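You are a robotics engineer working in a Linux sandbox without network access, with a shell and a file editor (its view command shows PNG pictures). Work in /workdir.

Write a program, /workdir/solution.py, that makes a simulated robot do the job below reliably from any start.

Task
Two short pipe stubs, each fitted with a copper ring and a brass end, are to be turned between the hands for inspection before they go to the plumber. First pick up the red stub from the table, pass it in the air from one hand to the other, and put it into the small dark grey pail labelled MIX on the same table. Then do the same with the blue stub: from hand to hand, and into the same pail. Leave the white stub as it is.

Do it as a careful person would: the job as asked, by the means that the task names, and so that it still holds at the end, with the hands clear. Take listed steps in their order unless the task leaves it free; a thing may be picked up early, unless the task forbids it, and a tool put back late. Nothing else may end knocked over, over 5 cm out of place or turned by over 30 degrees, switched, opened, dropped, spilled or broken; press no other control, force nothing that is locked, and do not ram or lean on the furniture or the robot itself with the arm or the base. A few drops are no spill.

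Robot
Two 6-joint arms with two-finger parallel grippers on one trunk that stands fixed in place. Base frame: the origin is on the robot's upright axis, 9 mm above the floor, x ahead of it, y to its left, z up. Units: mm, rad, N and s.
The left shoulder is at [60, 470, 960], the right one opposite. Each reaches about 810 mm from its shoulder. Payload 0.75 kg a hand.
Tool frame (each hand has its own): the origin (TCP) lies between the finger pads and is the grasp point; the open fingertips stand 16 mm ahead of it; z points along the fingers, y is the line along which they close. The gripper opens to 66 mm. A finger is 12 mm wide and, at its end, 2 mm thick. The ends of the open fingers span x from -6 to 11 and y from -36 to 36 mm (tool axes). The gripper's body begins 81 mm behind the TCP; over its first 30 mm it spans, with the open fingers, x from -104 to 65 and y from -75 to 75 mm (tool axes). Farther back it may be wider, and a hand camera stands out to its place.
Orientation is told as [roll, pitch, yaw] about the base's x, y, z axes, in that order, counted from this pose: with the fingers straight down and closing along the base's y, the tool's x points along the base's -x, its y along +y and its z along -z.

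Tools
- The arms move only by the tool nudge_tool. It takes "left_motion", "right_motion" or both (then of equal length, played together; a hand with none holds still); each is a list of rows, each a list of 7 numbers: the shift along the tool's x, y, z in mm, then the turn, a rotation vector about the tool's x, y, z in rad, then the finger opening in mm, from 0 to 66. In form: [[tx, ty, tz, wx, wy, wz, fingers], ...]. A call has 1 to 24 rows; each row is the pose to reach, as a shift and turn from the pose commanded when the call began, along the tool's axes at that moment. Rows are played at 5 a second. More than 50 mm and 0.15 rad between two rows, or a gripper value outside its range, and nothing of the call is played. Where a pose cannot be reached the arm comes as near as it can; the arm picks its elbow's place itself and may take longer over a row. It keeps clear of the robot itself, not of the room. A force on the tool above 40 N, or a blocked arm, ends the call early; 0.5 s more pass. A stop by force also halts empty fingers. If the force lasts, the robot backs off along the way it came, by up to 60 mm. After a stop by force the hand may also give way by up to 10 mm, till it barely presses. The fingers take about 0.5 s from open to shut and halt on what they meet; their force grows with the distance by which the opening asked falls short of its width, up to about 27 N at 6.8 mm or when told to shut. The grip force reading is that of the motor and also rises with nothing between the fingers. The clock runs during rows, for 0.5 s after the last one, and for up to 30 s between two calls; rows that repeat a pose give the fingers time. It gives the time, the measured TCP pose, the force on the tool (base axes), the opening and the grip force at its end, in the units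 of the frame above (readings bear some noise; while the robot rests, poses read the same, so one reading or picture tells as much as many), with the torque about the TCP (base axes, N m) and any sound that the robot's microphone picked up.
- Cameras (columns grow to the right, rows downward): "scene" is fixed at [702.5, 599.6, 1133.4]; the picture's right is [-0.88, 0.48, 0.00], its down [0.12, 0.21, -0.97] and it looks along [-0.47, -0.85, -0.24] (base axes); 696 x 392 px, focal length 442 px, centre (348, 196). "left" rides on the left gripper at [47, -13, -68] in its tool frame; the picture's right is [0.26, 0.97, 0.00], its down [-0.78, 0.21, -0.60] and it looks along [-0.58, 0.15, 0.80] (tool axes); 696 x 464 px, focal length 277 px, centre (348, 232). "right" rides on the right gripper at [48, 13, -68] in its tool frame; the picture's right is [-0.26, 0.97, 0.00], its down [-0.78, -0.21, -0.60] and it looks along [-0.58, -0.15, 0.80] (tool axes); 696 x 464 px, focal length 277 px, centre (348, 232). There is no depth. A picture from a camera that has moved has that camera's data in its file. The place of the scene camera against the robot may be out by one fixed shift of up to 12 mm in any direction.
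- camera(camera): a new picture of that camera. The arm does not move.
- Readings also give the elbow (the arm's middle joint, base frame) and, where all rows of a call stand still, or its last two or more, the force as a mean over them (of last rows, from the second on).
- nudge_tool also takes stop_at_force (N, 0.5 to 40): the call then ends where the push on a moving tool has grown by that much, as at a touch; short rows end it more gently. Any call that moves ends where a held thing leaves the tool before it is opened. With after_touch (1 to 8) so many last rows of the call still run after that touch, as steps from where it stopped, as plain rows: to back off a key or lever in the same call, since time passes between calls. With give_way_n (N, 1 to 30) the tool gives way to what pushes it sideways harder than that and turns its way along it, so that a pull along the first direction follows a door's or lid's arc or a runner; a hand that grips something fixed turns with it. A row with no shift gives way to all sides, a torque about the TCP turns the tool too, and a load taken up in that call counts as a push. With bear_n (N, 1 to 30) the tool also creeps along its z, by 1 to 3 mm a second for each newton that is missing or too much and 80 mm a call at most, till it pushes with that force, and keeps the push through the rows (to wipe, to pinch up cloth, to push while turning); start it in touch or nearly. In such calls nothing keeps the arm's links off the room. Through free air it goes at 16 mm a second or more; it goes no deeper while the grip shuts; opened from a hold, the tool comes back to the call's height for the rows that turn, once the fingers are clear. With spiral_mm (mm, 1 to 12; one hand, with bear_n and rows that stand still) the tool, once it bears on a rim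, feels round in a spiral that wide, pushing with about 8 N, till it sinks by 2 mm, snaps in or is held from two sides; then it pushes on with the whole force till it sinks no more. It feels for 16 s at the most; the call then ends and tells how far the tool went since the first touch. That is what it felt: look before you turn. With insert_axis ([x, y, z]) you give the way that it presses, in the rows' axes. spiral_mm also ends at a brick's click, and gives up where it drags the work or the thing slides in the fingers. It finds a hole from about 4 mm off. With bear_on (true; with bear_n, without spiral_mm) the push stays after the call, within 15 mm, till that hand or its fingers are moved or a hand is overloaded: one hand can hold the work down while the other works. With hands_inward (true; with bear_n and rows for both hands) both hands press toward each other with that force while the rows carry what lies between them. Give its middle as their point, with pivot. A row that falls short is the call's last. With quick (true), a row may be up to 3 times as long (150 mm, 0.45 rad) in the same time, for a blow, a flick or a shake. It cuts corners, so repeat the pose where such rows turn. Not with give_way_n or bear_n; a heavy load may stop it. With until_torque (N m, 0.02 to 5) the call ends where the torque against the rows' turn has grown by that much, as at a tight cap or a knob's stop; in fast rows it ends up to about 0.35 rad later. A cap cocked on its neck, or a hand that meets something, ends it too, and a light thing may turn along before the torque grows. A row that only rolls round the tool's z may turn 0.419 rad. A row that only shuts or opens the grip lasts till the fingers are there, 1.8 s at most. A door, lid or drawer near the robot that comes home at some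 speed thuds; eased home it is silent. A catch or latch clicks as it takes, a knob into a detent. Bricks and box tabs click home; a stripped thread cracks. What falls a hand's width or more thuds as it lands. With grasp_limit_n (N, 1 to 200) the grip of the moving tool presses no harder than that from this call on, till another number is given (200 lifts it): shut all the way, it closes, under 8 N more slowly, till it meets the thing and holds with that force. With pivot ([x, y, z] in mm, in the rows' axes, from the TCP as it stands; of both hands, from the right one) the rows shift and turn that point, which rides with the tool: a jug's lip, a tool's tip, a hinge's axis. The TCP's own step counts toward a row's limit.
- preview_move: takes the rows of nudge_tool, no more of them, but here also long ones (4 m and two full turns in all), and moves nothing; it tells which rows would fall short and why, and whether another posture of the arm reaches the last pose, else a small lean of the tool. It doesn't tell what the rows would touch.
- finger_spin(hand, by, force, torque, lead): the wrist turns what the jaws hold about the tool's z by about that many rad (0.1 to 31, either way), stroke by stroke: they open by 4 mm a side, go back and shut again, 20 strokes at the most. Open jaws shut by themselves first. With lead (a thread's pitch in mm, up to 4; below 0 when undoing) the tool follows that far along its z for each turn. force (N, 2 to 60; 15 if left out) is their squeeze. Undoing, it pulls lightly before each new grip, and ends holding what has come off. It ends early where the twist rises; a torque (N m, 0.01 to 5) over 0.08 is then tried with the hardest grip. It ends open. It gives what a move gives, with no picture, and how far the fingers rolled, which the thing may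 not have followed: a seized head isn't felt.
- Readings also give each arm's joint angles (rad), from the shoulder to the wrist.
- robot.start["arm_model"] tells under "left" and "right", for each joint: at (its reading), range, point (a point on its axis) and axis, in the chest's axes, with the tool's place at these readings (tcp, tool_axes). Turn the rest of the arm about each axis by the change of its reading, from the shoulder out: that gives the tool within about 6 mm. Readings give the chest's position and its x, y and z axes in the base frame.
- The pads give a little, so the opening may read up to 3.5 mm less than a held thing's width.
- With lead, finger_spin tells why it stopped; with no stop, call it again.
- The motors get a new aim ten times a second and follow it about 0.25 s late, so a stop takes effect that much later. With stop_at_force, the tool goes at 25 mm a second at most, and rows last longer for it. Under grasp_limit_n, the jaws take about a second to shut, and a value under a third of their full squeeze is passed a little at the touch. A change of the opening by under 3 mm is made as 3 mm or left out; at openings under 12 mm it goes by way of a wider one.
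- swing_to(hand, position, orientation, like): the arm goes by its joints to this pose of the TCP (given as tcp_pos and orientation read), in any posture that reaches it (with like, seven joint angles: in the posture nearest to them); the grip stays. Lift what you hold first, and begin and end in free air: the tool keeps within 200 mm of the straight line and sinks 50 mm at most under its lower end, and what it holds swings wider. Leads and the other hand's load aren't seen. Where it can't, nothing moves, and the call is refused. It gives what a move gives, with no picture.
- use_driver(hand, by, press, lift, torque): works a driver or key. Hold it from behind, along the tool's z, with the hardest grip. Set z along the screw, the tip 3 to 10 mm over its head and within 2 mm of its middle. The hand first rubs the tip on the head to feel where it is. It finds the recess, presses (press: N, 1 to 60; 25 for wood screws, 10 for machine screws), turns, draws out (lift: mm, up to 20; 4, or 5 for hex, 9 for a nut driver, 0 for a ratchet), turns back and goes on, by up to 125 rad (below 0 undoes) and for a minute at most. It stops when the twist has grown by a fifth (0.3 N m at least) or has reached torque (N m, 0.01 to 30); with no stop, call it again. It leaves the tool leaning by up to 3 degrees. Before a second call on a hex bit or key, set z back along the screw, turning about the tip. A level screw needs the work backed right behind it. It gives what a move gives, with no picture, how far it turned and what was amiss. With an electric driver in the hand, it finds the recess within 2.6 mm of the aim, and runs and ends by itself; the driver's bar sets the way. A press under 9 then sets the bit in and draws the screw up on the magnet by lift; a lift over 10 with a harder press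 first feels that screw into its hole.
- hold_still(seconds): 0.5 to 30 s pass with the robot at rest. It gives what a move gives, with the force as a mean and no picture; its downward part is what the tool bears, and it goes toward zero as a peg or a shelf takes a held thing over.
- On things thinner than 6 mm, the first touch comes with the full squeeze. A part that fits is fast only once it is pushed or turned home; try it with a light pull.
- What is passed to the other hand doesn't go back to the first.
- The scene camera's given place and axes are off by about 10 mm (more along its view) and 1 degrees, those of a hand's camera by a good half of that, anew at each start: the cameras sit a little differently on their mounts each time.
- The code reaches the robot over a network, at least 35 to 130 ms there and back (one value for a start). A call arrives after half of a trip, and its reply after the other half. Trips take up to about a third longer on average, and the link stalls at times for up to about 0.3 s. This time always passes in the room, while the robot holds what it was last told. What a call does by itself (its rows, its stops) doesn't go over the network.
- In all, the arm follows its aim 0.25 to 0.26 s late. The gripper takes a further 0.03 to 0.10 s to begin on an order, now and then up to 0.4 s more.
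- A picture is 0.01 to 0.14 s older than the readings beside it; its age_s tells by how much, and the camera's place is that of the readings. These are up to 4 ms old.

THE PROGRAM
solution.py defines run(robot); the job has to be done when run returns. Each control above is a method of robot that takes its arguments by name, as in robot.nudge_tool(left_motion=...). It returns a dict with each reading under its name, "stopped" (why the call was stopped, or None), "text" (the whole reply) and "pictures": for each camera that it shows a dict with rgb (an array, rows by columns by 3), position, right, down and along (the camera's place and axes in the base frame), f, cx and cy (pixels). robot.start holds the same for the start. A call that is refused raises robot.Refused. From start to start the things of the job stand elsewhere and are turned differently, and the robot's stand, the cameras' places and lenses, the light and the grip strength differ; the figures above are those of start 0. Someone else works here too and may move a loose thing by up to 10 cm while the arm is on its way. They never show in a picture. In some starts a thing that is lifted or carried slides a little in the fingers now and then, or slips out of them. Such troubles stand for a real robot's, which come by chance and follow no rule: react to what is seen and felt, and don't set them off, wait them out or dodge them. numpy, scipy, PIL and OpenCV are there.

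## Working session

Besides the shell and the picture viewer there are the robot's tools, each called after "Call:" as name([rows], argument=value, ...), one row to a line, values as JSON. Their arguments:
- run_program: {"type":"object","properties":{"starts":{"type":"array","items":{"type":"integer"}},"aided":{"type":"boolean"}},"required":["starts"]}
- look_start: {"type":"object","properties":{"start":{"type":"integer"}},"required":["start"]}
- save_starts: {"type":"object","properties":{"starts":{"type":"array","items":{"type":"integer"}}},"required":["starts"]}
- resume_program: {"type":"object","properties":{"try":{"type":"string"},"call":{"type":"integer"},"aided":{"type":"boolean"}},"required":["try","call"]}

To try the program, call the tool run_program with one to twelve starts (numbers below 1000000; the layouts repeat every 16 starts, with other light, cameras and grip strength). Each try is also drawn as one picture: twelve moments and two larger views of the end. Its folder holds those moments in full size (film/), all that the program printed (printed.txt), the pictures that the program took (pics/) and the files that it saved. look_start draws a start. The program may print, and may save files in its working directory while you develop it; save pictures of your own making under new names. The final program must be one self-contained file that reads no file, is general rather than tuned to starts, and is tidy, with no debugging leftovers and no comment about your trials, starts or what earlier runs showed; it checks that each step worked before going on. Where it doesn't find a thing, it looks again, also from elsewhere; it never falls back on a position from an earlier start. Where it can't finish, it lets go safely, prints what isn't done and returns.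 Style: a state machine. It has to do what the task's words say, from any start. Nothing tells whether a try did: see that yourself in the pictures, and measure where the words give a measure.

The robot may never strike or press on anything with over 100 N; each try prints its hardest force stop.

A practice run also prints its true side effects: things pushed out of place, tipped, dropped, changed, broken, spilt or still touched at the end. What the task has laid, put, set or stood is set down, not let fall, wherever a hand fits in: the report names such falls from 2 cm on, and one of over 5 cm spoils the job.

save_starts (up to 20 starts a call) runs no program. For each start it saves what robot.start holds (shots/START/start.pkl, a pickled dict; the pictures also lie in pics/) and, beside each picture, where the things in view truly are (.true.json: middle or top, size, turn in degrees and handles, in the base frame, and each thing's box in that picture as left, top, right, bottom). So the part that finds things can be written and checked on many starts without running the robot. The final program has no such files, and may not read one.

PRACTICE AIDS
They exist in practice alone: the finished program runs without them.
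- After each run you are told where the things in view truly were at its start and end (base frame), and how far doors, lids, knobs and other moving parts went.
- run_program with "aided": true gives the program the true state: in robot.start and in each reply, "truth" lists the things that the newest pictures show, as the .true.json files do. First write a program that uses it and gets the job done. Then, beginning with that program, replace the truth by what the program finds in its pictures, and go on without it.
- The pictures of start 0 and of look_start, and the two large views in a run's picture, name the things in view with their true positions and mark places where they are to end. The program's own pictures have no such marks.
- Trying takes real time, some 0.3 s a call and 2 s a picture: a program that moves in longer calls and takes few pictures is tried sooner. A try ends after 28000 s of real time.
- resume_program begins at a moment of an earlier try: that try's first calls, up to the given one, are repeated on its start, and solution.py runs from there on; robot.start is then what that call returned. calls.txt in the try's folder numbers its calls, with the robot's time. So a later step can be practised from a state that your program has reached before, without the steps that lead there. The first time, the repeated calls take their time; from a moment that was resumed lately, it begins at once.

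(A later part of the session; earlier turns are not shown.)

```bash
cd /workdir && sed -n 420,860p solution.py
```

```text
        """Fits the stub's edges and gives a score and the sighting.

        belief(pose) gives the residuals of what is known beforehand.
        """
        def moved(d):
            spin = pose.R @ turn([0, d[3], d[4]])
            return Pose(pose.p + d[:3] + RING_END * (pose.R[:, 0] - spin[:, 0]), spin)

        def residuals(d):
            return ((view.project(moved(d).to_base(points)) - found) * normals).sum(axis=1)

        view, covariance = self.view, None
        for reach_mm in reaches:
            points, normals, before, after = stub_edges(view, pose)
            if len(points) < 15:
                return None
            depth = view.pose.to_local(pose.to_base(points.mean(axis=0)))[2]
            reach = np.clip(reach_mm * view.f / max(depth, 30), 2, 30)
            lines, offsets = view.scan_lines(view.project(pose.to_base(points)), normals, reach)
            likeness, rows = sample(self.maps, lines), np.arange(len(points))
            found, rise = view.strongest_rise(likeness[rows, :, after] - likeness[rows, :, before],
                                              lines, offsets)
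            found = view.sharpen(found, normals)
            weights = ramp(rise, 0.12, 0.4) / max(1.0, reach / 3) ** 2
            step, covariance = robust_step(residuals, weights, lambda d: belief(moved(d)),
                                           5, 0.7 * reach)
            pose = moved(step)
        snug = ramp(rise, 0.12, 0.4) * ramp(np.abs(residuals(np.zeros(5))), 3, 1)
        seen = Sighting(pose, self.merit(pose), place_doubt(covariance))
        return seen.merit + 0.5 * snug.mean(), seen

    def best(self, guesses, belief, expected=None):
        """The best fit from the most promising guesses and from the expected pose."""
        starts = sorted(guesses, key=self.merit)[-4:] + ([expected] if expected else [])
        fits = [self.refine(pose, belief, (7, 6, 4, 3, 2, 1.5, 1, 1)) for pose in starts]
        if expected:
            fits.append(self.refine(expected, belief, (3, 3, 2, 1.5, 1, 1)))
        good = [fit for fit in fits if fit and fit[1].merit > 0.6]
        return max(good, key=lambda fit: fit[0])[1] if good else None


def guesses_from(near, far):
    """Poses of a lying stub whose coloured patch runs from near the ring to far."""
    axes = axes_along(far - near, UP)
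    return [Pose(far - (PIPE_END + 2) * axes[:, 0], axes), Pose(near - RING_END * axes[:, 0], axes)]


def find_lying_stub(view, colour, level, level_doubt, expected=None):
    """Looks for a stub anywhere on the table, whose top is at about this level."""
    search = StubSearch(view, colour)
    guesses = []
    for a, b in search.patches((level + 9) * UP, UP):
        if 100 < a[0] < 900 and abs(a[1]) < 600:
            guesses += guesses_from(a, b) + guesses_from(b, a)

    def belief(pose):
        return np.array([(pose.p[2] - level - BLOCK_HALF) / level_doubt,
                         (pose.R[2, 0] + 0.03) / 0.06])

    return search.best(guesses, belief, expected)


def find_standing_stub(view, colour, level):
    """Looks for a stub that has come to stand on its block."""
    search = StubSearch(view, colour)
    guesses = [Pose(np.r_[(a + b)[:2] / 2, level + BLOCK_HALF], UPRIGHT)
               for a, b in search.patches((level + BLOCK_HALF + PIPE_MIDDLE[0]) * UP, UP)]

    def belief(pose):
        return np.r_[(pose.p[2] - level - BLOCK_HALF) / 3, pose.R[:2, 0] / 0.02]

    return search.best(guesses, belief)


def is_standing(stub):
    return stub.R[2, 0] > 0.7


def settled(stub, along, height=None):
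    """A seen pose made to lie or stand squarely, keeping its heading and its point at along."""
    axes = UPRIGHT if is_standing(stub) else lying_axes(np.arctan2(stub.R[1, 0], stub.R[0, 0]))
    origin = stub.p + along * (stub.R[:, 0] - axes[:, 0])
    return Pose(origin if height is None else np.r_[origin[:2], height], axes)


def lying_axes(heading):
    return rot_z(heading) @ rot_y(0.033)


def stray(a, b):
    """How far the ends of a stub in one pose lie from those in another."""
    return float(np.linalg.norm(a.to_base(STUB_ENDS) - b.to_base(STUB_ENDS), axis=1).max())


def pinched(held):
    """A stub's pose in the tool's frame once the fingers have pushed it into their mid-plane."""
    return Pose(held.p * [1, 0, 1], axes_along(held.R[:, 0] * [1, 0, 1], held.R[:, 2] * [1, 0, 1]))


def find_held_stub(view, colour, tool, held, tool_doubt):
    """Looks for a stub that was last known at held in the tool's frame and may have slid since."""
    search = StubSearch(view, colour, spill=0.3)
    sights = [unit((a + b) / 2 - view.pose.p)
              for a, b in search.patches((tool @ held).to_base(PIPE_MIDDLE), view.pose.R[:, 2])]
    guesses = []
    for angle in np.radians(np.arange(-96, 97, 8)):
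        swung = tool @ Pose(PAD - rot_y(angle) @ PAD, rot_y(angle)) @ held
        guesses += [swung.shifted(slide * swung.R[:, 0]) for slide in (0, -10, 10)]
        offset = swung.to_base(PIPE_MIDDLE) - view.pose.p
        shifts = [(offset @ sight) * sight - offset for sight in sights]
        guesses += [swung.shifted(s) for s in shifts if np.linalg.norm(s) < 6 + 3 * tool_doubt]

    def belief(pose):
        now = tool.inverse() @ pose
        gripped = now.to_base(now.to_local(PAD) * [1, 0, 0])
        return np.r_[(gripped - PAD) / np.hypot([5, 1, 5], tool_doubt),
                     (now.to_local(PAD) - held.to_local(PAD))[0] / 20,
                     (now.R[:, 0] - held.R[:, 0]) / [0.5, 0.05, 0.5]]

    return search.best(guesses, belief, tool @ held)


# ---------------------------------------------------------------- finding the pail

def pail_contours(eye):
    """The pail's outline and rim line as points and tangents, from the middle of its foot."""
    facing, distance = np.arctan2(eye[1], eye[0]), max(np.hypot(eye[0], eye[1]), 1e-6)
    flare = (PAIL_RIM_RADIUS - PAIL_FOOT_RADIUS) / PAIL_HEIGHT
    spread = np.arccos(min((PAIL_FOOT_RADIUS + flare * eye[2]) / distance, 1.0))
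    around = np.linspace(-np.pi, np.pi, 72, endpoint=False)

    def arc(angles, radius, z):
        c, s = np.cos(facing + angles), np.sin(facing + angles)
        return np.column_stack([radius * c, radius * s, z + 0 * c]), np.column_stack([s, -c, 0 * c])

    parts = [arc(around[np.abs(around) >= spread], PAIL_RIM_RADIUS, PAIL_HEIGHT),
             arc(around[np.abs(around) < spread], PAIL_FOOT_RADIUS, 0.0)]
    for side in (-1, 1) if spread > 0 else ():
        foot = arc(np.array([side * spread]), PAIL_FOOT_RADIUS, 0.0)[0]
        wall = arc(np.array([side * spread]), PAIL_RIM_RADIUS, PAIL_HEIGHT)[0] - foot
        parts.append((foot + np.linspace(0.1, 0.9, 8)[:, None] * wall,
                      np.tile(-side * unit(wall), (8, 1))))
    outline = tuple(np.vstack(column) for column in zip(*parts))
    return outline, arc(around[np.abs(around) < spread - 0.3],
                        PAIL_RIM_RADIUS - PAIL_WALL / 2, PAIL_HEIGHT)


def unlike_pail(view):
    """Low on the pail's dark neutral grey, high on the table even where that is shaded."""
    warmth = view.chroma.sum(axis=2) + 0.4
    coloured = np.clip(np.maximum(warmth, view.tint() - 0.2), 0, 0.5) * ramp(view.value, 25, 60)
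    return (np.log(view.value + 30) + coloured).astype(np.float32)


def pail_outline(view, pose):
    points, tangents = pail_contours(pose.to_local(view.pose.p))[0]
    return points, view.normals(pose.to_base(points), tangents @ pose.R.T)


def pail_merits(view, contrast, pose, shifts, gap_mm):
    """For the pail shifted by each of the shifts: how well its outline and its grey show."""
    points, normals = pail_outline(view, pose)
    middle = pose.to_base([0, 0, 0.6 * PAIL_HEIGHT])
    gap = max(2.0, gap_mm * view.f / max(view.pose.to_local(middle)[2], 80))
    pixels = view.project(pose.to_base(points) + shifts[:, None])
    inside, outside = pixels - gap * normals, pixels + gap * normals
    free = view.is_free(inside) & view.is_free(outside)
    edge = ramp(sample(contrast, outside) - sample(contrast, inside), 0.1, 0.45)
    centres = view.project(middle + shifts)[:, None]
    body = np.concatenate([centres + k * (pixels[:, ::2] - centres) for k in (0.3, 0.6, 0.8)], 1)
    warmth = sample(view.chroma, body).sum(axis=-1) + 0.4
    grey = (sample(view.value, body) < 150) & (np.abs(warmth) < 0.3)
    body_free = view.is_free(body)
    return ((edge * free).sum(axis=1) / np.maximum(free.sum(axis=1), 0.35 * len(points))
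            * ramp((grey & body_free).sum(axis=1) / (body_free.sum(axis=1) + 1), 0.3, 0.65))


def refine_pail(view, contrast, pose, belief):
    def moved(d):
        lean = turn([d[3], d[4], 0]) @ pose.R
        return Pose(pose.p + d[:3] + PAIL_HEIGHT * (pose.R[:, 2] - lean[:, 2]), lean)

    def residuals(d):
        return ((view.project(moved(d).to_base(points)) - found) * normals).sum(axis=1)

    light = np.log(view.value + 30)
    covariance = None
    for reach_mm in (16, 12, 8, 6, 4, 3, 2, 2):
        scale = view.f / max(view.pose.to_local(pose.to_base(PAIL_HEIGHT * UP))[2], 80)
        reach = max(3.0, reach_mm * scale)
        points, normals = pail_outline(view, pose)
        lines, offsets = view.scan_lines(view.project(pose.to_base(points)), normals, reach)
        found, rise = view.strongest_rise(sample(contrast, lines), lines, offsets)
        found, weights = view.sharpen(found, normals), ramp(rise, 0.08, 0.25)
        rim, tangents = pail_contours(pose.to_local(view.pose.p))[1]
        if len(rim) and reach_mm <= 6:
            across = view.normals(pose.to_base(rim), tangents @ pose.R.T)
            lines = view.scan_lines(view.project(pose.to_base(rim)), across, reach)[0]
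            gap = (1.0 + 0.7 * PAIL_WALL * scale) * across[:, None]
            ridge = sample(light, lines) - np.maximum(sample(light, lines - gap),
                                                      sample(light, lines + gap))
            ridge = np.maximum(ridge, 0) * view.is_free(lines)
            crest = (ridge >= 0.7 * ridge.max(axis=1, keepdims=True))[..., None]
            points, normals = np.vstack([points, rim]), np.vstack([normals, across])
            found = np.vstack([found, (lines * crest).sum(axis=1) / crest.sum(axis=1)])
            weights = np.r_[weights, 0.5 * ramp(ridge.max(axis=1), 0.03, 0.1)]
        step, covariance = robust_step(residuals, weights * (3 / reach) ** 2,
                                       lambda d: belief(moved(d)), 5, 0.7 * reach)
        pose = moved(step)
    merit = pail_merits(view, contrast, pose, np.zeros((1, 3)), 2.0)[0]
    return Sighting(pose, float(merit), place_doubt(covariance))


def find_pail(view, around, span, level_doubt, lean_doubt):
    """Looks for the pail within span of a point on the table's top."""
    contrast = unlike_pail(view)
    near = grid(np.arange(-24, 25, 8), np.arange(-24, 25, 8), [0])
    tiles = 56 * np.arange(-round(span / 56), round(span / 56) + 1)
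    guesses = []
    for tile in around + grid(tiles, tiles, [0]):
        merits = pail_merits(view, contrast, Pose(tile, np.eye(3)), near, 8.0)
        guesses.append((merits.max(), tile + near[merits.argmax()]))

    def belief(pose):
        return np.r_[(pose.p[2] - around[2]) / level_doubt, pose.R[:2, 2] / lean_doubt,
                     (pose.p - around)[:2] / 300]

    fits = [refine_pail(view, contrast, Pose(foot, np.eye(3)), belief)
            for merit, foot in sorted(guesses, key=lambda guess: -guess[0])[:3] if merit > 0.3]
    best = max(fits, key=lambda fit: fit.merit - 0.02 * fit.doubt, default=None)
    return best if best and best.merit > 0.6 else None


def find_stub_in_pail(view, colour, pail, foot):
    """The stub's pose, if its colour shows in the pail's mouth; foot is where it should stand."""
    search = StubSearch(view, colour)
    pixels = np.column_stack(np.nonzero(search.mask)[::-1])
    mouth = pail.to_base(PAIL_HEIGHT * UP)
    inside = np.linalg.norm(view.on_plane(pixels, mouth, UP) - mouth, axis=1) < PAIL_RIM_RADIUS - 7
    if inside.sum() * (np.linalg.norm(mouth - view.pose.p) / view.f) ** 2 < 25:
        return None
    sight = view.rays(np.median(pixels[inside], axis=0))

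    def rising_from(spot):
        offset, reach = spot - view.pose.p, BLOCK_HALF + PIPE_MIDDLE[0]
        short = np.sqrt(max(reach ** 2 - offset @ offset + (offset @ sight) ** 2, 0))
        axes = axes_along((offset @ sight - short) * sight - offset, view.pose.R[:, 0])
        return Pose(spot + BLOCK_HALF * axes[:, 0], axes)

    def belief(pose):
        return (pose.p - foot - (BLOCK_HALF + 2) * UP) / [20, 20, 2]

    spots = foot + grid(range(-48, 49, 12), range(-48, 49, 12), [0])
    seen = search.best([rising_from(spot) for spot in spots], belief)
    return seen.pose if seen and seen.doubt < 8 else rising_from(foot)


# ---------------------------------------------------------------- the arms

UPPER_ARM, UPPER_ARM_CRANK, FOREARM, WRIST_TO_TCP = 305.85, 0.19595, 300.0, 199.74
JOINT_LOW = np.array([-0.3, -0.9, 0.5, -1.7, 0.25, -2.95])
JOINT_HIGH = np.array([1.7, 1.17, 2.7, 1.7, 2.1, 2.95])
JOINT_EASE = np.array([0.2, 0.15, 0.31, 0.7, 0.45, 0.35])
# A nearly straight elbow reads its own friction as an overload, so it is turned slowly and
# kept bent by this much, and by more once the arm has been stopped.
ELBOW_RESERVE, WARY_ELBOW_RESERVE = 0.21, 0.32
JOINT_FRICTION = np.array([3.5, 17.5, 7.5, 3.0, 4.5, 3.0]) / 1000
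MOST_SAG = 0.025
# Out of the other arm's way, with the camera on the work area.
WATCHING_POSTURE = np.array([0.9, -0.44, 1.86, 0.0, 1.29, 0.0])
# The length of one row, on swings through free air and on straight ways among the things.
ARC_ROW, LINE_ROW = 28.0, 11.0


class Trouble(Exception):
    """A step didn't go as planned."""


class Link:
    """The robot and its latest readings."""

    def __init__(self, robot):
        self.robot = robot
        self.readings = robot.start

    def nudge(self, hand, rows):
        try:
            self.readings = self.robot.nudge_tool(**{hand + "_motion": rows})
        except self.robot.Refused as refusal:
            raise Trouble(f"a move of the {hand} hand was refused: {refusal}") from refusal
        return self.readings

    def picture(self, camera):
        return self.robot.camera(camera=camera)["pictures"][camera]


def camera_pose(picture):
    axes = np.column_stack([picture["right"], picture["down"], picture["along"]])
    return Pose(np.array(picture["position"], float), Rotation.from_matrix(axes).as_matrix())


class Arm:
    """One arm with its gripper and camera. Its joints and poses are true ones, not as read."""

    def __init__(self, link, name):
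        self.link, self.name = link, name
        self.mirror = 1 if name == "right" else -1
        self.shoulder = np.array([60.0, -470.0 * self.mirror, 960.0])
        self.joint_offset = np.zeros(6)
        self.opening = WIDE_OPEN
        self.table_colour = np.array([0.12, 0.2])
        angles = link.readings[name + "_orientation"]
        read = Pose(np.array(link.readings[name + "_tcp_pos"]),
                    Rotation.from_euler("xyz", angles).as_matrix() @ FINGERS_DOWN)
        self.given_mount = read.inverse() @ camera_pose(link.readings["pictures"][name])
        self.mount = self.given_mount
        self.command = self.read_joints
        self.sag = np.zeros(6)
        self.heading = np.zeros(6)
        self.elbow_reserve = ELBOW_RESERVE

    @property
    def read_joints(self):
        return np.delete(self.link.readings[self.name + "_joint angles"], 2)

    @property
    def joints(self):
        return self.read_joints + self.joint_offset

    @property
    def pose(self):
        return self.pose_at(self.joints)

    @property
    def width(self):
        return self.link.readings[self.name + "_width"]

    @property
    def is_holding(self):
        return self.opening == 0 and self.width > 6

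    def pose_at(self, q):
        plane = rot_z(self.mirror * q[0])
        upper, fore = plane @ rot_y(q[1] + UPPER_ARM_CRANK), plane @ rot_y(q[1] + q[2])
        hand = fore @ rot_z(self.mirror * q[3]) @ rot_y(q[4]) @ rot_z(self.mirror * q[5])
        reach = UPPER_ARM * upper + FOREARM * fore + WRIST_TO_TCP * hand
        return Pose(self.shoulder + reach[:, 2], hand)

    def joints_for(self, pose):
        wrist = pose.advanced(-WRIST_TO_TCP).p - self.shoulder
        cosine = (wrist @ wrist - UPPER_ARM ** 2 - FOREARM ** 2) / (2 * UPPER_ARM * FOREARM)
        if abs(cosine) > 1:
            return None
        bend, bearing = np.arccos(cosine), np.arctan2(wrist[1], wrist[0])
        lean = (np.arctan2(np.hypot(wrist[0], wrist[1]), wrist[2])
                - np.arctan2(FOREARM * np.sin(bend), UPPER_ARM + FOREARM * cosine))
        m = (rot_z(bearing) @ rot_y(lean + bend)).T @ pose.R
        q = np.array([bearing, lean - UPPER_ARM_CRANK, bend + UPPER_ARM_CRANK,
                      np.arctan2(m[1, 2], m[0, 2]), np.arccos(np.clip(m[2, 2], -1, 1)),
                      np.arctan2(m[2, 1], -m[2, 0])])
        q[[0, 3, 5]] *= self.mirror
        return q if np.all((JOINT_LOW < q) & (q < JOINT_HIGH)) else None

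    def strain(self, pose, start=None):
        """A pose's cost: it grows near the joints' ends, and a little with the way from start."""
        q = self.joints_for(pose)
        low = JOINT_LOW + [0, 0, self.elbow_reserve, 0, 0, 0]
        room = np.zeros(6) if q is None else np.minimum(q - low, JOINT_HIGH - q)
        if room.min() < 0.06:
            return np.inf
        way = 0 if start is None else ((q - start) ** 2).sum()
        return float(6 * (ramp(room, JOINT_EASE, 0) ** 2).sum() + 0.15 * way)

    def view_of(self, picture, read_joints, width):
        tool = self.pose_at(read_joints + self.joint_offset)
        view = View(picture, tool @ self.mount)
        view.hide_fingers(tool, width)
        view.chroma -= self.table_colour
        return view

    def adjust_camera(self, shots, level):
        """Finds how the camera sits and renders colours, from (picture, read joints) pairs."""
        pictures = [picture for picture, _ in shots]
        fits = [fit_camera_mount(some, self.width, self.given_mount)
                for some in (pictures, pictures[:1])]
        self.mount = max(fits, key=lambda fit: fit[1])[0]
        casts = [table_chroma(self.view_of(*shot, self.width), level) for shot in shots]
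        self.table_colour += np.median([cast for cast in casts if cast is not None] or [0], axis=0)

    def shoot(self):
        return self.link.picture(self.name), self.read_joints

    def look(self):
        return self.view_of(*self.shoot(), self.width)

    def line_to(self, goal):
        """The postures along a straight line of the TCP, one for each row."""
        start = self.pose
        swing = turn_vector(start.R.T @ goal.R)
        length = max(np.linalg.norm(goal.p - start.p), 220 * np.linalg.norm(swing))
        count = int(length / LINE_ROW) + 1
        path = [self.joints_for(between(start, goal, t)) for t in np.arange(1, count + 1) / count]
        if any(q is None for q in path) or np.abs(np.diff([self.joints] + path, axis=0)).max() > 1:
            raise Trouble(f"the {self.name} hand can't reach {goal.p.round()} in a line")
        return path

    def arc(self, start, goal):
        """The postures along an even turn of all joints, one for each row."""
        fine = np.linspace(start, goal, 13)
        poses = [self.pose_at(q) for q in fine]
        longest = max(max(np.linalg.norm(b.p - a.p), 220 * np.linalg.norm(b.R - a.R) / 2 ** 0.5)
                      for a, b in zip(poses, poses[1:]))
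        return list(np.linspace(start, goal, int(12 * longest / ARC_ROW) + 2)[1:])

    def aims_for(self, path):
        """Joint commands that lead each joint by its sag and, the way it turns, by its friction."""
        aims, at, aim = [], self.joints, self.command
        for q in path:
            turning = np.abs(q - at) > 0.0015
            heading = np.where(turning, np.sign(q - at), self.heading)
            lead = self.sag + JOINT_FRICTION * heading - self.joint_offset
            if not aims:
                aims.append(np.where(turning, at + lead, aim))
            aim, at = np.where(turning, q + lead, aim), np.where(turning, q, at)
            self.heading = heading
            aims.append(aim)
        return aims + [aim]

    def play(self, aims):
        """Sends joint commands as rows; gives why they were stopped, or None."""
        steps = [self.command]
        for aim in aims:
            hop = self.pose_at(steps[-1]).inverse() @ self.pose_at(aim)
            elbow = abs(aim[2] - steps[-1][2]) / np.interp(aim[2], (0.85, 1.3), (0.02, 0.15))
            shift, swing = np.linalg.norm([hop.p, turn_vector(hop.R)], axis=1)
            count = int(max(shift / 45, swing / 0.14, elbow))
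            steps += list(np.linspace(steps[-1], aim, count + 2)[1:])
        for first in range(1, len(steps), 24):
            origin, chunk = self.pose_at(self.command).inverse(), steps[first:first + 24]
            moves = [origin @ self.pose_at(q) for q in chunk]
            reply = self.link.nudge(self.name, [np.r_[m.p, turn_vector(m.R), self.opening].tolist()
```

```bash
cd /workdir && sed -n 860,1340p solution.py
```

```text
            reply = self.link.nudge(self.name, [np.r_[m.p, turn_vector(m.R), self.opening].tolist()
                                                for m in moves])
            self.command = chunk[-1]
            if reply["stopped"] or "out of reach" in reply["text"]:
                self.command, self.heading = self.read_joints, np.zeros(6)
                if "force" in (reply["stopped"] or ""):
                    self.elbow_reserve = WARY_ELBOW_RESERVE
                return reply["stopped"] or "it fell short"
        return None

    def follow(self, path):
        """Moves through the postures and learns from where it ends how much the joints sag."""
        before = self.read_joints
        stop = self.play(self.aims_for(path))
        if stop or np.linalg.norm(self.pose.p - self.pose_at(path[-1]).p) > 25:
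            raise Trouble(f"the {self.name} hand didn't get through: {stop or 'it is held up'}")
        sliding = (self.read_joints - before) * self.heading > 0.003
        lag = self.command - self.read_joints - self.sag
        excess = lag - np.clip(lag, -JOINT_FRICTION, JOINT_FRICTION)
        self.sag += np.where(sliding, 0.7 * (lag - JOINT_FRICTION * self.heading), excess)
        self.sag = np.clip(self.sag, -MOST_SAG, MOST_SAG)

    def slide_to(self, goal, within=None):
        """Moves in a straight line; with within, corrects until the TCP is that near the goal."""
        for _ in range(3):
            self.follow(self.line_to(goal))
            miss = np.linalg.norm(self.pose.p - goal.p)
            if not within or miss < within:
                return
            if miss > within + 9:
                raise Trouble(f"the {self.name} hand is held up")

    def swing_through(self, postures):
        corners = [self.joints, *postures]
        self.follow([q for a, b in zip(corners, corners[1:]) for q in self.arc(a, b)])

    def set_opening(self, opening):
        self.opening = float(opening)
        self.play([self.command] * 2)


# ---------------------------------------------------------------- calibration

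Observation = namedtuple("Observation", "arm read_joints name points doubt")


def landmarks(name):
    return np.array([[0, 0, 0], [0, 0, PAIL_HEIGHT] if name == "pail" else [PIPE_END, 0, 0]], float)


def resting_pose(name, x, y, yaw, level):
    if name == "pail":
        return Pose(np.array([x, y, level]), np.eye(3))
    return Pose(np.array([x, y, level + BLOCK_HALF + 0.5]), lying_axes(yaw))


def observe(arm, picture, read_joints, level, level_doubt, lean_doubt):
    """The things that a picture shows well, each as its landmarks in the camera's frame."""
    view = arm.view_of(picture, read_joints, arm.width)
    sightings = {colour: find_lying_stub(view, colour, level, level_doubt)
                 for colour in ("red", "blue", "white")}
    around = np.r_[WORK_AREA + [50, 0], level]
    sightings["pail"] = find_pail(view, around, 340, level_doubt, lean_doubt)
    return [Observation(arm, read_joints, name,
                        view.pose.to_local(seen.pose.to_base(landmarks(name))), seen.doubt)
            for name, seen in sightings.items() if seen and seen.doubt < 6]


def calibrate(arms, observations):
    """Finds the joint offsets with which all views agree on one level table with still things.

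    Sets the arms' offsets; gives the table's level and the things' poses.
    """
    names = sorted({seen.name for seen in observations})
    first = len(arms) * 6 + 1

    def camera(x, seen):
        offset = x[6 * arms.index(seen.arm):][:6]
        return seen.arm.pose_at(seen.read_joints + offset) @ seen.arm.mount

    def thing(x, name):
        return resting_pose(name, *x[first + 3 * names.index(name):][:3], x[first - 1])

    def residuals(x):
        misses = []
        for seen in observations:
            miss = camera(x, seen).to_local(thing(x, seen.name).to_base(landmarks(seen.name)))
            miss -= seen.points
            sight, distance = unit(seen.points), np.linalg.norm(seen.points[0])
            depth = (miss * sight).sum(axis=1, keepdims=True) * sight
            misses.append((miss - depth) / (0.004 * distance)
                          + depth / (seen.doubt + 0.01 * distance))
        return np.ravel(misses)

    x = np.zeros(first + 3 * len(names))
    x[:first - 1] = np.ravel([arm.joint_offset for arm in arms])
    for i, name in enumerate(names):
        ends = np.median([camera(x, seen).to_base(seen.points)
                          for seen in observations if seen.name == name], axis=0)
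        axis = ends[1] - ends[0]
        x[first + 3 * i:][:3] = ends[0, 0], ends[0, 1], np.arctan2(axis[1], axis[0])
        x[first - 1] += (ends[0, 2] - (name != "pail") * BLOCK_HALF) / len(names)
    usual = np.tile([0.02, 0.012, 0.015, 0.05, 0.05, 0.07], len(arms))
    for scale in (60, 40, 20, 10, 6, 5, 4, 4):
        x = x + robust_step(lambda d: residuals(x + d), 0.5,
                            lambda d: (x + d)[:first - 1] / usual, len(x), scale)[0]
    for i, arm in enumerate(arms):
        arm.joint_offset = x[6 * i:][:6]
    return x[first - 1], {name: thing(x, name) for name in names}


# ---------------------------------------------------------------- keeping clear

# The hand behind its fingers as boxes in the tool frame: rail, camera, motor, housing, wrist.
HAND_BOXES = (((-26, -75, -104), (26, 75, -79)), ((26, -26, -92), (66, 26, -66)),
              ((-35, -18, -135), (20, 18, -104)), ((-104, -24, -140), (-35, 24, -92)),
              ((-38, -38, -225), (38, 38, -135)))
PLATFORM_FRONT, PLATFORM_TOP = 195.0, 836.0
CLUTTER_HEIGHT, RIM_CLEARANCE = 100.0, 20.0


def box_surface(low, high):
    points = grid(*[np.linspace(a, b, int((b - a) / 13) + 2) for a, b in zip(low, high)])
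    return points[((points == low) | (points == high)).any(axis=1)]


HAND_BODY = np.vstack([box_surface(*box) for box in HAND_BOXES])


@functools.cache
def finger_points(width):
    rising = FINGER_SECTIONS[::-1]
    heights = np.r_[np.arange(16.5, -15, -4.5), np.arange(-15, -80, -7)]
    sections = np.column_stack([heights] + [np.interp(heights, rising[:, 0], column)
                                            for column in rising.T[1:]])
    corners = np.vstack([finger_corners(side, width, sections) for side in (-1, 1)])
    return np.vstack([corners.reshape(-1, 3), corners[:, 1::2].mean(axis=1)])


def hand_points(width):
    return np.vstack([HAND_BODY, finger_points(round(width))])


@functools.cache
def stub_points():
    around = np.arange(8) * np.pi / 4
    hoops = [[x, radius * np.cos(a), radius * np.sin(a)]
             for start, end, radius, _ in stub_cylinders()
             for x in np.linspace(start, end, int((end - start) / 12) + 2) for a in around]
    return np.vstack([hoops, grid(*[[1 - BLOCK_HALF, BLOCK_HALF - 1]] * 3)])


def corner_gap(a, b):
    """Signed distance from the corner region in which both a and b are negative."""
    return np.hypot(np.maximum(a, 0), np.maximum(b, 0)) + np.minimum(np.maximum(a, b), 0)


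def stub_gap(stub, points):
    local = stub.to_local(points)
    outside = np.abs(local) - BLOCK_HALF
    gaps = corner_gap(outside[..., 0], corner_gap(outside[..., 1], outside[..., 2]))
    off_axis = np.hypot(local[..., 1], local[..., 2])
    for start, end, radius, _ in stub_cylinders():
        along = np.maximum(start - local[..., 0], local[..., 0] - end)
        gaps = np.minimum(gaps, corner_gap(along, off_axis - radius))
    return gaps.min(axis=-1)


def cloud_gap(cloud, points):
    return float(min(KDTree(cloud).query(points, distance_upper_bound=60)[0].min(), 60))


def crowding(gap, least, ample):
    """The cost of passing an obstacle with this gap."""
    return np.where(gap < least, np.inf, 10 * ramp(gap, ample, least) ** 2)


class Table:
    """What is known of the table and the things on it."""

    def __init__(self, level):
        self.level = level
        self.pail = None
        self.stubs = {}
        self.outline = self.clutter = None

    def headroom(self, points):
        """How far the points are above the height that clears the pail wherever it stands."""
        return points[..., 2].min(axis=-1) - self.level - PAIL_HEIGHT - RIM_CLEARANCE

    def is_in_pail(self, stub):
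        return np.linalg.norm((stub.p - self.pail.p)[:2]) < PAIL_FOOT_RADIUS

    def move_pail(self, foot):
        for colour, stub in self.stubs.items():
            if self.is_in_pail(stub):
                self.stubs[colour] = stub.shifted(foot - self.pail.p)
        self.pail = Pose(foot, np.eye(3))

    def map_top(self, views):
        """Outlines the top, on whose colour the views agree, and marks bulky, coloured things."""
        xs, ys = np.arange(150, 800, 10), np.arange(-400, 600, 10)
        cells = grid(xs, ys, [self.level]).reshape(len(xs), len(ys), 3)
        seen, bare, covered = np.zeros((3, len(xs), len(ys)))
        for view in views:
            pixels = view.project(cells)
            lit = view.is_free(pixels) & (sample(view.value, pixels) > 45)
            off_colour = np.abs(sample(view.chroma, pixels)).sum(axis=-1)
            seen += lit
            bare += lit & (off_colour < 0.08)
            covered += lit & (off_colour > 0.6)
        patch = np.ones((5, 5), np.uint8)
        top, taken = (cv2.morphologyEx(mask.astype(np.uint8), cv2.MORPH_OPEN, patch)
                      for mask in (bare > 0.85 * np.maximum(seen, 4), covered > 0.5 * seen))
        known = np.vstack([cells[top > 0], self.pail.p, *(stub.p for stub in self.stubs.values())])
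        self.outline = cv2.convexHull(known[:, :2].astype(np.float32))
        gaps = 10 * cv2.distanceTransform(1 - taken, cv2.DIST_L2, 5) - 8
        self.clutter = (np.minimum(gaps, 1000).T.copy(), cells[0, 0, :2])

    def edge_gap(self, points):
        return min(cv2.pointPolygonTest(self.outline, point[:2], True) for point in points)

    def pail_gap(self, points, hollow=False):
        local = points - self.pail.p
        flare = (PAIL_RIM_RADIUS - PAIL_FOOT_RADIUS) * ramp(local[..., 2], 0, PAIL_HEIGHT)
        outside = np.hypot(local[..., 0], local[..., 1]) - PAIL_FOOT_RADIUS - flare
        if hollow:
            outside = np.maximum(outside, -outside - PAIL_WALL)
        return corner_gap(outside, local[..., 2] - PAIL_HEIGHT).min(axis=-1)

    def clutter_gap(self, points):
        gaps, corner = self.clutter
        beside = sample(gaps, (points[..., :2] - corner) / 10)
        return corner_gap(beside, points[..., 2] - self.level - CLUTTER_HEIGHT).min(axis=-1)

    def room_gap(self, points):
        """The gap to the robot's own platform and to the clutter."""
        platform = corner_gap(points[..., 0] - PLATFORM_FRONT, points[..., 2] - PLATFORM_TOP)
        return np.minimum(platform.min(axis=-1), self.clutter_gap(points))

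    def stubs_gap(self, points, but=None):
        gaps = [stub_gap(stub, points) for colour, stub in self.stubs.items() if colour != but]
        return functools.reduce(np.minimum, gaps, 1000.0)
# ---------------------------------------------------------------- choosing poses

Choice = namedtuple("Choice", "cost plan")
# Where along a stub the fingers close, the hand's lean to the open end, and which way it faces.
Way = namedtuple("Way", "along pitch flipped")
# The tool's pose in the stub's frame, the opening with which it gets there, and from how far back.
Grip = namedtuple("Grip", "way tool opening approach")
Handover = namedtuple("Handover", "giving taking")
Placing = namedtuple("Placing", "above down")
# The cost of laying a stub down again for a better grip.
DETOUR = 60.0
STAND_OFF = 70.0
TAKING_OPENING, PLACING_OPENING = 44.0, 30.0


def cheapest(options, complete=lambda plan: (0, plan)):
    """The best of (cost, plan) pairs; complete(plan) gives a further cost and the full plan."""
    best = Choice(np.inf, None)
    for cost, plan in sorted(options, key=lambda option: option[0]):
        if cost >= best.cost:
            break
        further, full = complete(plan)
        if cost + further < best.cost:
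            best = Choice(cost + further, full)
    return best


def degrees(first, last, step):
    return np.radians(np.arange(first, last + 1, step))


def grip_pose(way, depth, roll=0.0):
    """The tool in the stub's frame, with its fingertips depth beyond the stub's axis."""
    axes = rot_x(roll) @ rot_y(way.pitch) @ FINGERS_DOWN @ rot_z(np.pi * way.flipped)
    return Pose(np.array([way.along, 0, 0]) - axes @ (FINGERTIP - depth * UP), axes)


def facing(arm, target, tilt, bank, spin, spot):
    """A pose, tilted outward from the shoulder, that has the target at spot in its frame."""
    outward = unit((target - arm.shoulder) * [1, 1, 0])
    axes = axes_along(outward, UP) @ rot_y(-tilt) @ rot_x(bank) @ rot_z(spin) @ FINGERS_DOWN
    return Pose(target - axes @ spot, axes)


def plan_lookout(arm, table, load, target):
    """A pose from which the hand's camera looks steeply down at a point of the table."""
    options = []
    for tilt, spin, ahead, distance in itertools.product(degrees(0, 48, 12), degrees(-150, 150, 30),
                                                         (10, 60, 140), (270, 320)):
        pose = facing(arm, target, tilt, 0, spin, np.array([-ahead, 0, distance]))
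        slant = angle_between(pose.to_base(arm.mount.p) - target, UP)
        if table.headroom(pose.to_base(load)) > 10:
            options.append((arm.strain(pose, arm.joints) + 12 * slant ** 2 + distance / 25, pose))
    return cheapest(options).plan


def approach_cost(table, colour, tool, grip):
    """How crowded the hand's way down to a stub is."""
    hand = hand_points(grip.opening)
    points = np.vstack([tool.advanced(-back).to_base(hand)
                        for back in np.arange(0, grip.approach, 30)])
    points = points[table.headroom(points[:, None]) < 0]
    return (crowding(table.pail_gap(points), 4, 20) + crowding(table.room_gap(points), 6, 25)
            + crowding(tool.to_base(HAND_BODY)[:, 2].min() - table.level, 8, 25)
            + crowding(table.stubs_gap(points, but=colour), -4, 6))


def plan_pick(arm, table, colour, ways):
    """The best grip on a stub on the table, in one of the ways that are given with their costs.

    To reach far, the hand rolls about the stub; at the last, its lower finger brushes the table.
    """
    stub = table.stubs[colour]
    options = []
    for cost, way in ways:
        most = 8 if way.along < BLOCK_HALF else 40
        for roll in degrees(0, 330, 30) if is_standing(stub) else degrees(-most, most, 4):
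            tool = stub @ grip_pose(way, 0, roll)
            if tool.R[2, 2] < -0.45 and arm.strain(tool) < np.inf:
                options.append((cost + 10 * tool.R[2, 1] ** 2, (way, roll)))

    def with_approach(grip):
        return approach_cost(table, colour, stub @ grip.tool, grip), grip

    def with_depth(aim):
        way, roll = aim
        tool, grips = stub @ grip_pose(way, 0, roll), []
        for opening, tip_gap in itertools.product((46, 40, 34, 28), (3, 1, -1)):
            steepness, fingers = -tool.R[2, 2], tool.to_base(finger_points(opening))
            depth = min((fingers[:, 2].min() - table.level - tip_gap) / steepness, 9.0)
            approach = max(depth - table.headroom(fingers) / steepness, STAND_OFF)
            reach = max(arm.strain(tool.advanced(d)) for d in (depth, depth - approach))
            risk = ((46 - opening) / 9) ** 2 + 2 * (3 - tip_gap) + 0.5 * crowding(depth, 0.5, 6)
            grips.append((reach + risk, Grip(way, grip_pose(way, depth, roll), opening, approach)))
        return cheapest(grips, with_approach)

    return cheapest(options, with_depth)


def ways_to_pass_on():
    """Grips on the brass block or the ring; they leave the open end to the other hand."""
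    kinds = ((0, 0, False), (1.5, RING_MIDDLE, False), (4, RING_MIDDLE, True), (6, 0, True))
    return [(cost + 3 * pitch ** 2, Way(along, pitch, flipped))
            for cost, along, flipped in kinds for pitch in degrees(-45, 45, 15)]


def ways_to_place(arm, table, leave_room):
    """Grips near the open end, with what it would cost to put the stub into the pail that way."""
    ways = [Way(PIPE_END - 15, pitch, flipped)
            for pitch in degrees(0, 60, 15) for flipped in (False, True)]
    return [(plan_placing(arm, table, grip_pose(way, 5).inverse(), leave_room).cost, way)
            for way in ways]


def ways_to_shift():
    """Grips anywhere along the stub, by which it can at least be brought to a better place."""
    return [(DETOUR + 3 * pitch ** 2, Way(along, pitch, flipped))
            for along in (0, RING_MIDDLE, PIPE_END - 35, PIPE_END - 15)
            for pitch in degrees(-60, 60, 15) for flipped in (False, True)]


def plan_taking(arm, table, leave_room):
    """The second hand's grip: on the open end, and as nearly along the pipe as the pail allows."""
    grips = [(cost, grip_pose(Way(PIPE_END - 17, np.radians(pitch), False), 4))
             for cost, pitch in ((0, 68), (2, 56), (4, 44), (10, 30))]

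    def with_placing(tool):
        return plan_placing(arm, table, tool.inverse(), leave_room).cost, tool

    return cheapest(grips, with_placing)


def free_spots(table):
    """Points of the work area, each with a cost for what a falling stub could meet there."""
    spots = []
    for shift in grid(range(-80, 101, 30), range(-160, 161, 40)):
        spot = np.r_[WORK_AREA + shift, table.level]
        white = stub_gap(table.stubs["white"], spot[None]) if "white" in table.stubs else np.inf
        spots.append(((np.hypot(*shift) / 90) ** 2 + 0.4 * crowding(white, -20, 110)
                      + 5 * ramp(table.edge_gap([spot]), 130, 0) ** 2
                      + crowding(table.pail_gap(spot[None]), 25, 90)
                      + crowding(table.clutter_gap(spot[None]), 0, 90), spot))
    return sorted(spots, key=lambda option: option[0])


def plan_handover(giver, taker, table, held, end_grip):
    """The giver's pose and the taker's grip for passing a stub, over a free part of the table."""
    rolls = [Pose(np.zeros(3), rot_x(roll)) for roll in degrees(0, 330, 30)]
    giving, taking = [roll @ held.inverse() for roll in rolls], [roll @ end_grip for roll in rolls]
    hand = hand_points(TAKING_OPENING)
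    swept = np.vstack([hand, hand - STAND_OFF * UP])
    meeting = [crowding(cloud_gap(giving[0].to_base(swept), tool.to_base(swept)), 12, 45)
               for tool in taking]
    reaching = np.array([0.9, 0.5, 1.3, 0.0, 0.9, 0.0])

    def cost_of(arm, stub, tool):
        pose = stub @ tool
        cost = arm.strain(pose, reaching)
        if cost > 9 or table.headroom(pose.to_base(swept)) < 0:
            return np.inf
        pipe = stub.to_base(PIPE_MIDDLE)
        sight = pipe - pose.to_base(arm.mount.p)
        backdrop = pipe + sight * (pipe[2] - table.level) / max(-sight[2], 1)
        return (cost + arm.strain(pose.advanced(-STAND_OFF))
                + (3 if arm is taker else 1) * ramp(table.clutter_gap(backdrop[None]), 80, 0))

    def complete(middle):
        options = []
        for lean, heading in itertools.product(degrees(15, 75, 15), degrees(0, 330, 30)):
            axes = rot_z(heading) @ rot_y(lean - np.pi / 2)
            stub = Pose(middle - RING_END * axes[:, 0], axes)
            gives = [cost_of(giver, stub, tool) for tool in giving]
            if min(gives) < np.inf and table.headroom(stub.to_base(stub_points())) > 0:
                takes = [cost_of(taker, stub, tool) for tool in taking]
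                options += [(lean ** 2 + gives[i] + takes[j] + meeting[j - i], (stub, i, j))
                            for i, j in itertools.product(range(len(rolls)), repeat=2)]
        cost, best = cheapest(options)
        return cost, best and Handover(best[0] @ giving[best[1]], taking[best[2] - best[1]])

    middles = [(cost + height / 30, spot + height * UP)
               for cost, spot in free_spots(table)[:6] for height in (195, 215)]
    return cheapest(middles, complete).plan


def free_end(held):
    """In the tool's frame: the middle of the block's face, on which the stub is stood."""
    return held.to_base([-BLOCK_HALF, 0, 0])


def plan_placing(arm, table, held, leave_room):
    """Poses above the pail and down in it that stand a held stub on its floor.

    To leave room for another one, the stub goes well off centre and away from the robot.
    """
    frame = axes_along((arm.shoulder - table.pail.p) * [1, 1, 0], UP)
    end, stub = free_end(held), held.to_base(stub_points())
    load = np.vstack([stub, hand_points(PLACING_OPENING)])
    feet = grid(range(-36, 37, 9), range(-36, 37, 9), [0])
    feet = feet[np.linalg.norm(feet, axis=1) < 41]
    in_the_way = crowding(np.linalg.norm(feet, axis=1), 0, 30) + 3 * ramp(feet[:, 0], 27, -27) ** 2

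    def tightness(poses, shifts):
        points = np.vstack([pose.to_base(load) for pose in poses])
        points = points[table.headroom(points[:, None]) < 0] + shifts[..., None, :]
        return (crowding(table.pail_gap(points, hollow=True), 2, 15)
                + crowding(table.stubs_gap(points), -4, 16))

    def with_above(down):
        options = []
        for lean, inward in itertools.product(degrees(0, 16, 8), (0, 20, 40)):
            axes = turn(lean * frame[:, 1]) @ down.R
            above = Pose(down.to_base(end) + inward * frame[:, 0] - axes @ end, axes)
            above = above.shifted(-table.headroom(above.to_base(load)) * UP)
            options.append((0.5 * arm.strain(above) + lean + inward / 100, above))
        return cheapest(options, lambda above: (
            tightness([between(above, down, t) for t in np.arange(1, 6) / 6], np.zeros(3)),
            Placing(above, down)))

    def with_foot(tool):
        costs = tightness([tool], feet) + leave_room * in_the_way
        options = [(costs[i] + 0.5 * arm.strain(tool.shifted(feet[i])), tool.shifted(feet[i]))
                   for i in np.flatnonzero(costs < np.inf)]
        return cheapest(sorted(options, key=lambda option: option[0])[:3], with_above)

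    options = []
    for lean, bank, spin in itertools.product(degrees(-56, 32, 8), degrees(-36, 36, 12),
                                              degrees(0, 330, 30)):
        axes = frame @ turn([-bank, lean, 0]) @ rot_z(spin) @ UPRIGHT @ held.R.T
        lowest = np.r_[(axes @ end)[:2], (stub @ axes[2]).min()]
        tool = Pose(table.pail.p + PAIL_FLOOR * UP - lowest, axes)
        if axes[2, 2] < -0.3 and arm.joints_for(tool.shifted(20 * frame[:, 0])) is not None:
            cost = 4 * min(np.hypot(lean, bank), 0.5) + 2 * (lean ** 2 + bank ** 2)
            options += [(cost + penalty, tool.shifted(short * UP))
                        for short, penalty in ((0, 0), (6, 3), (12, 7), (30, 25))]
    return cheapest(options, with_foot)


def plan_putting_back(arm, table, held, next_arm):
```

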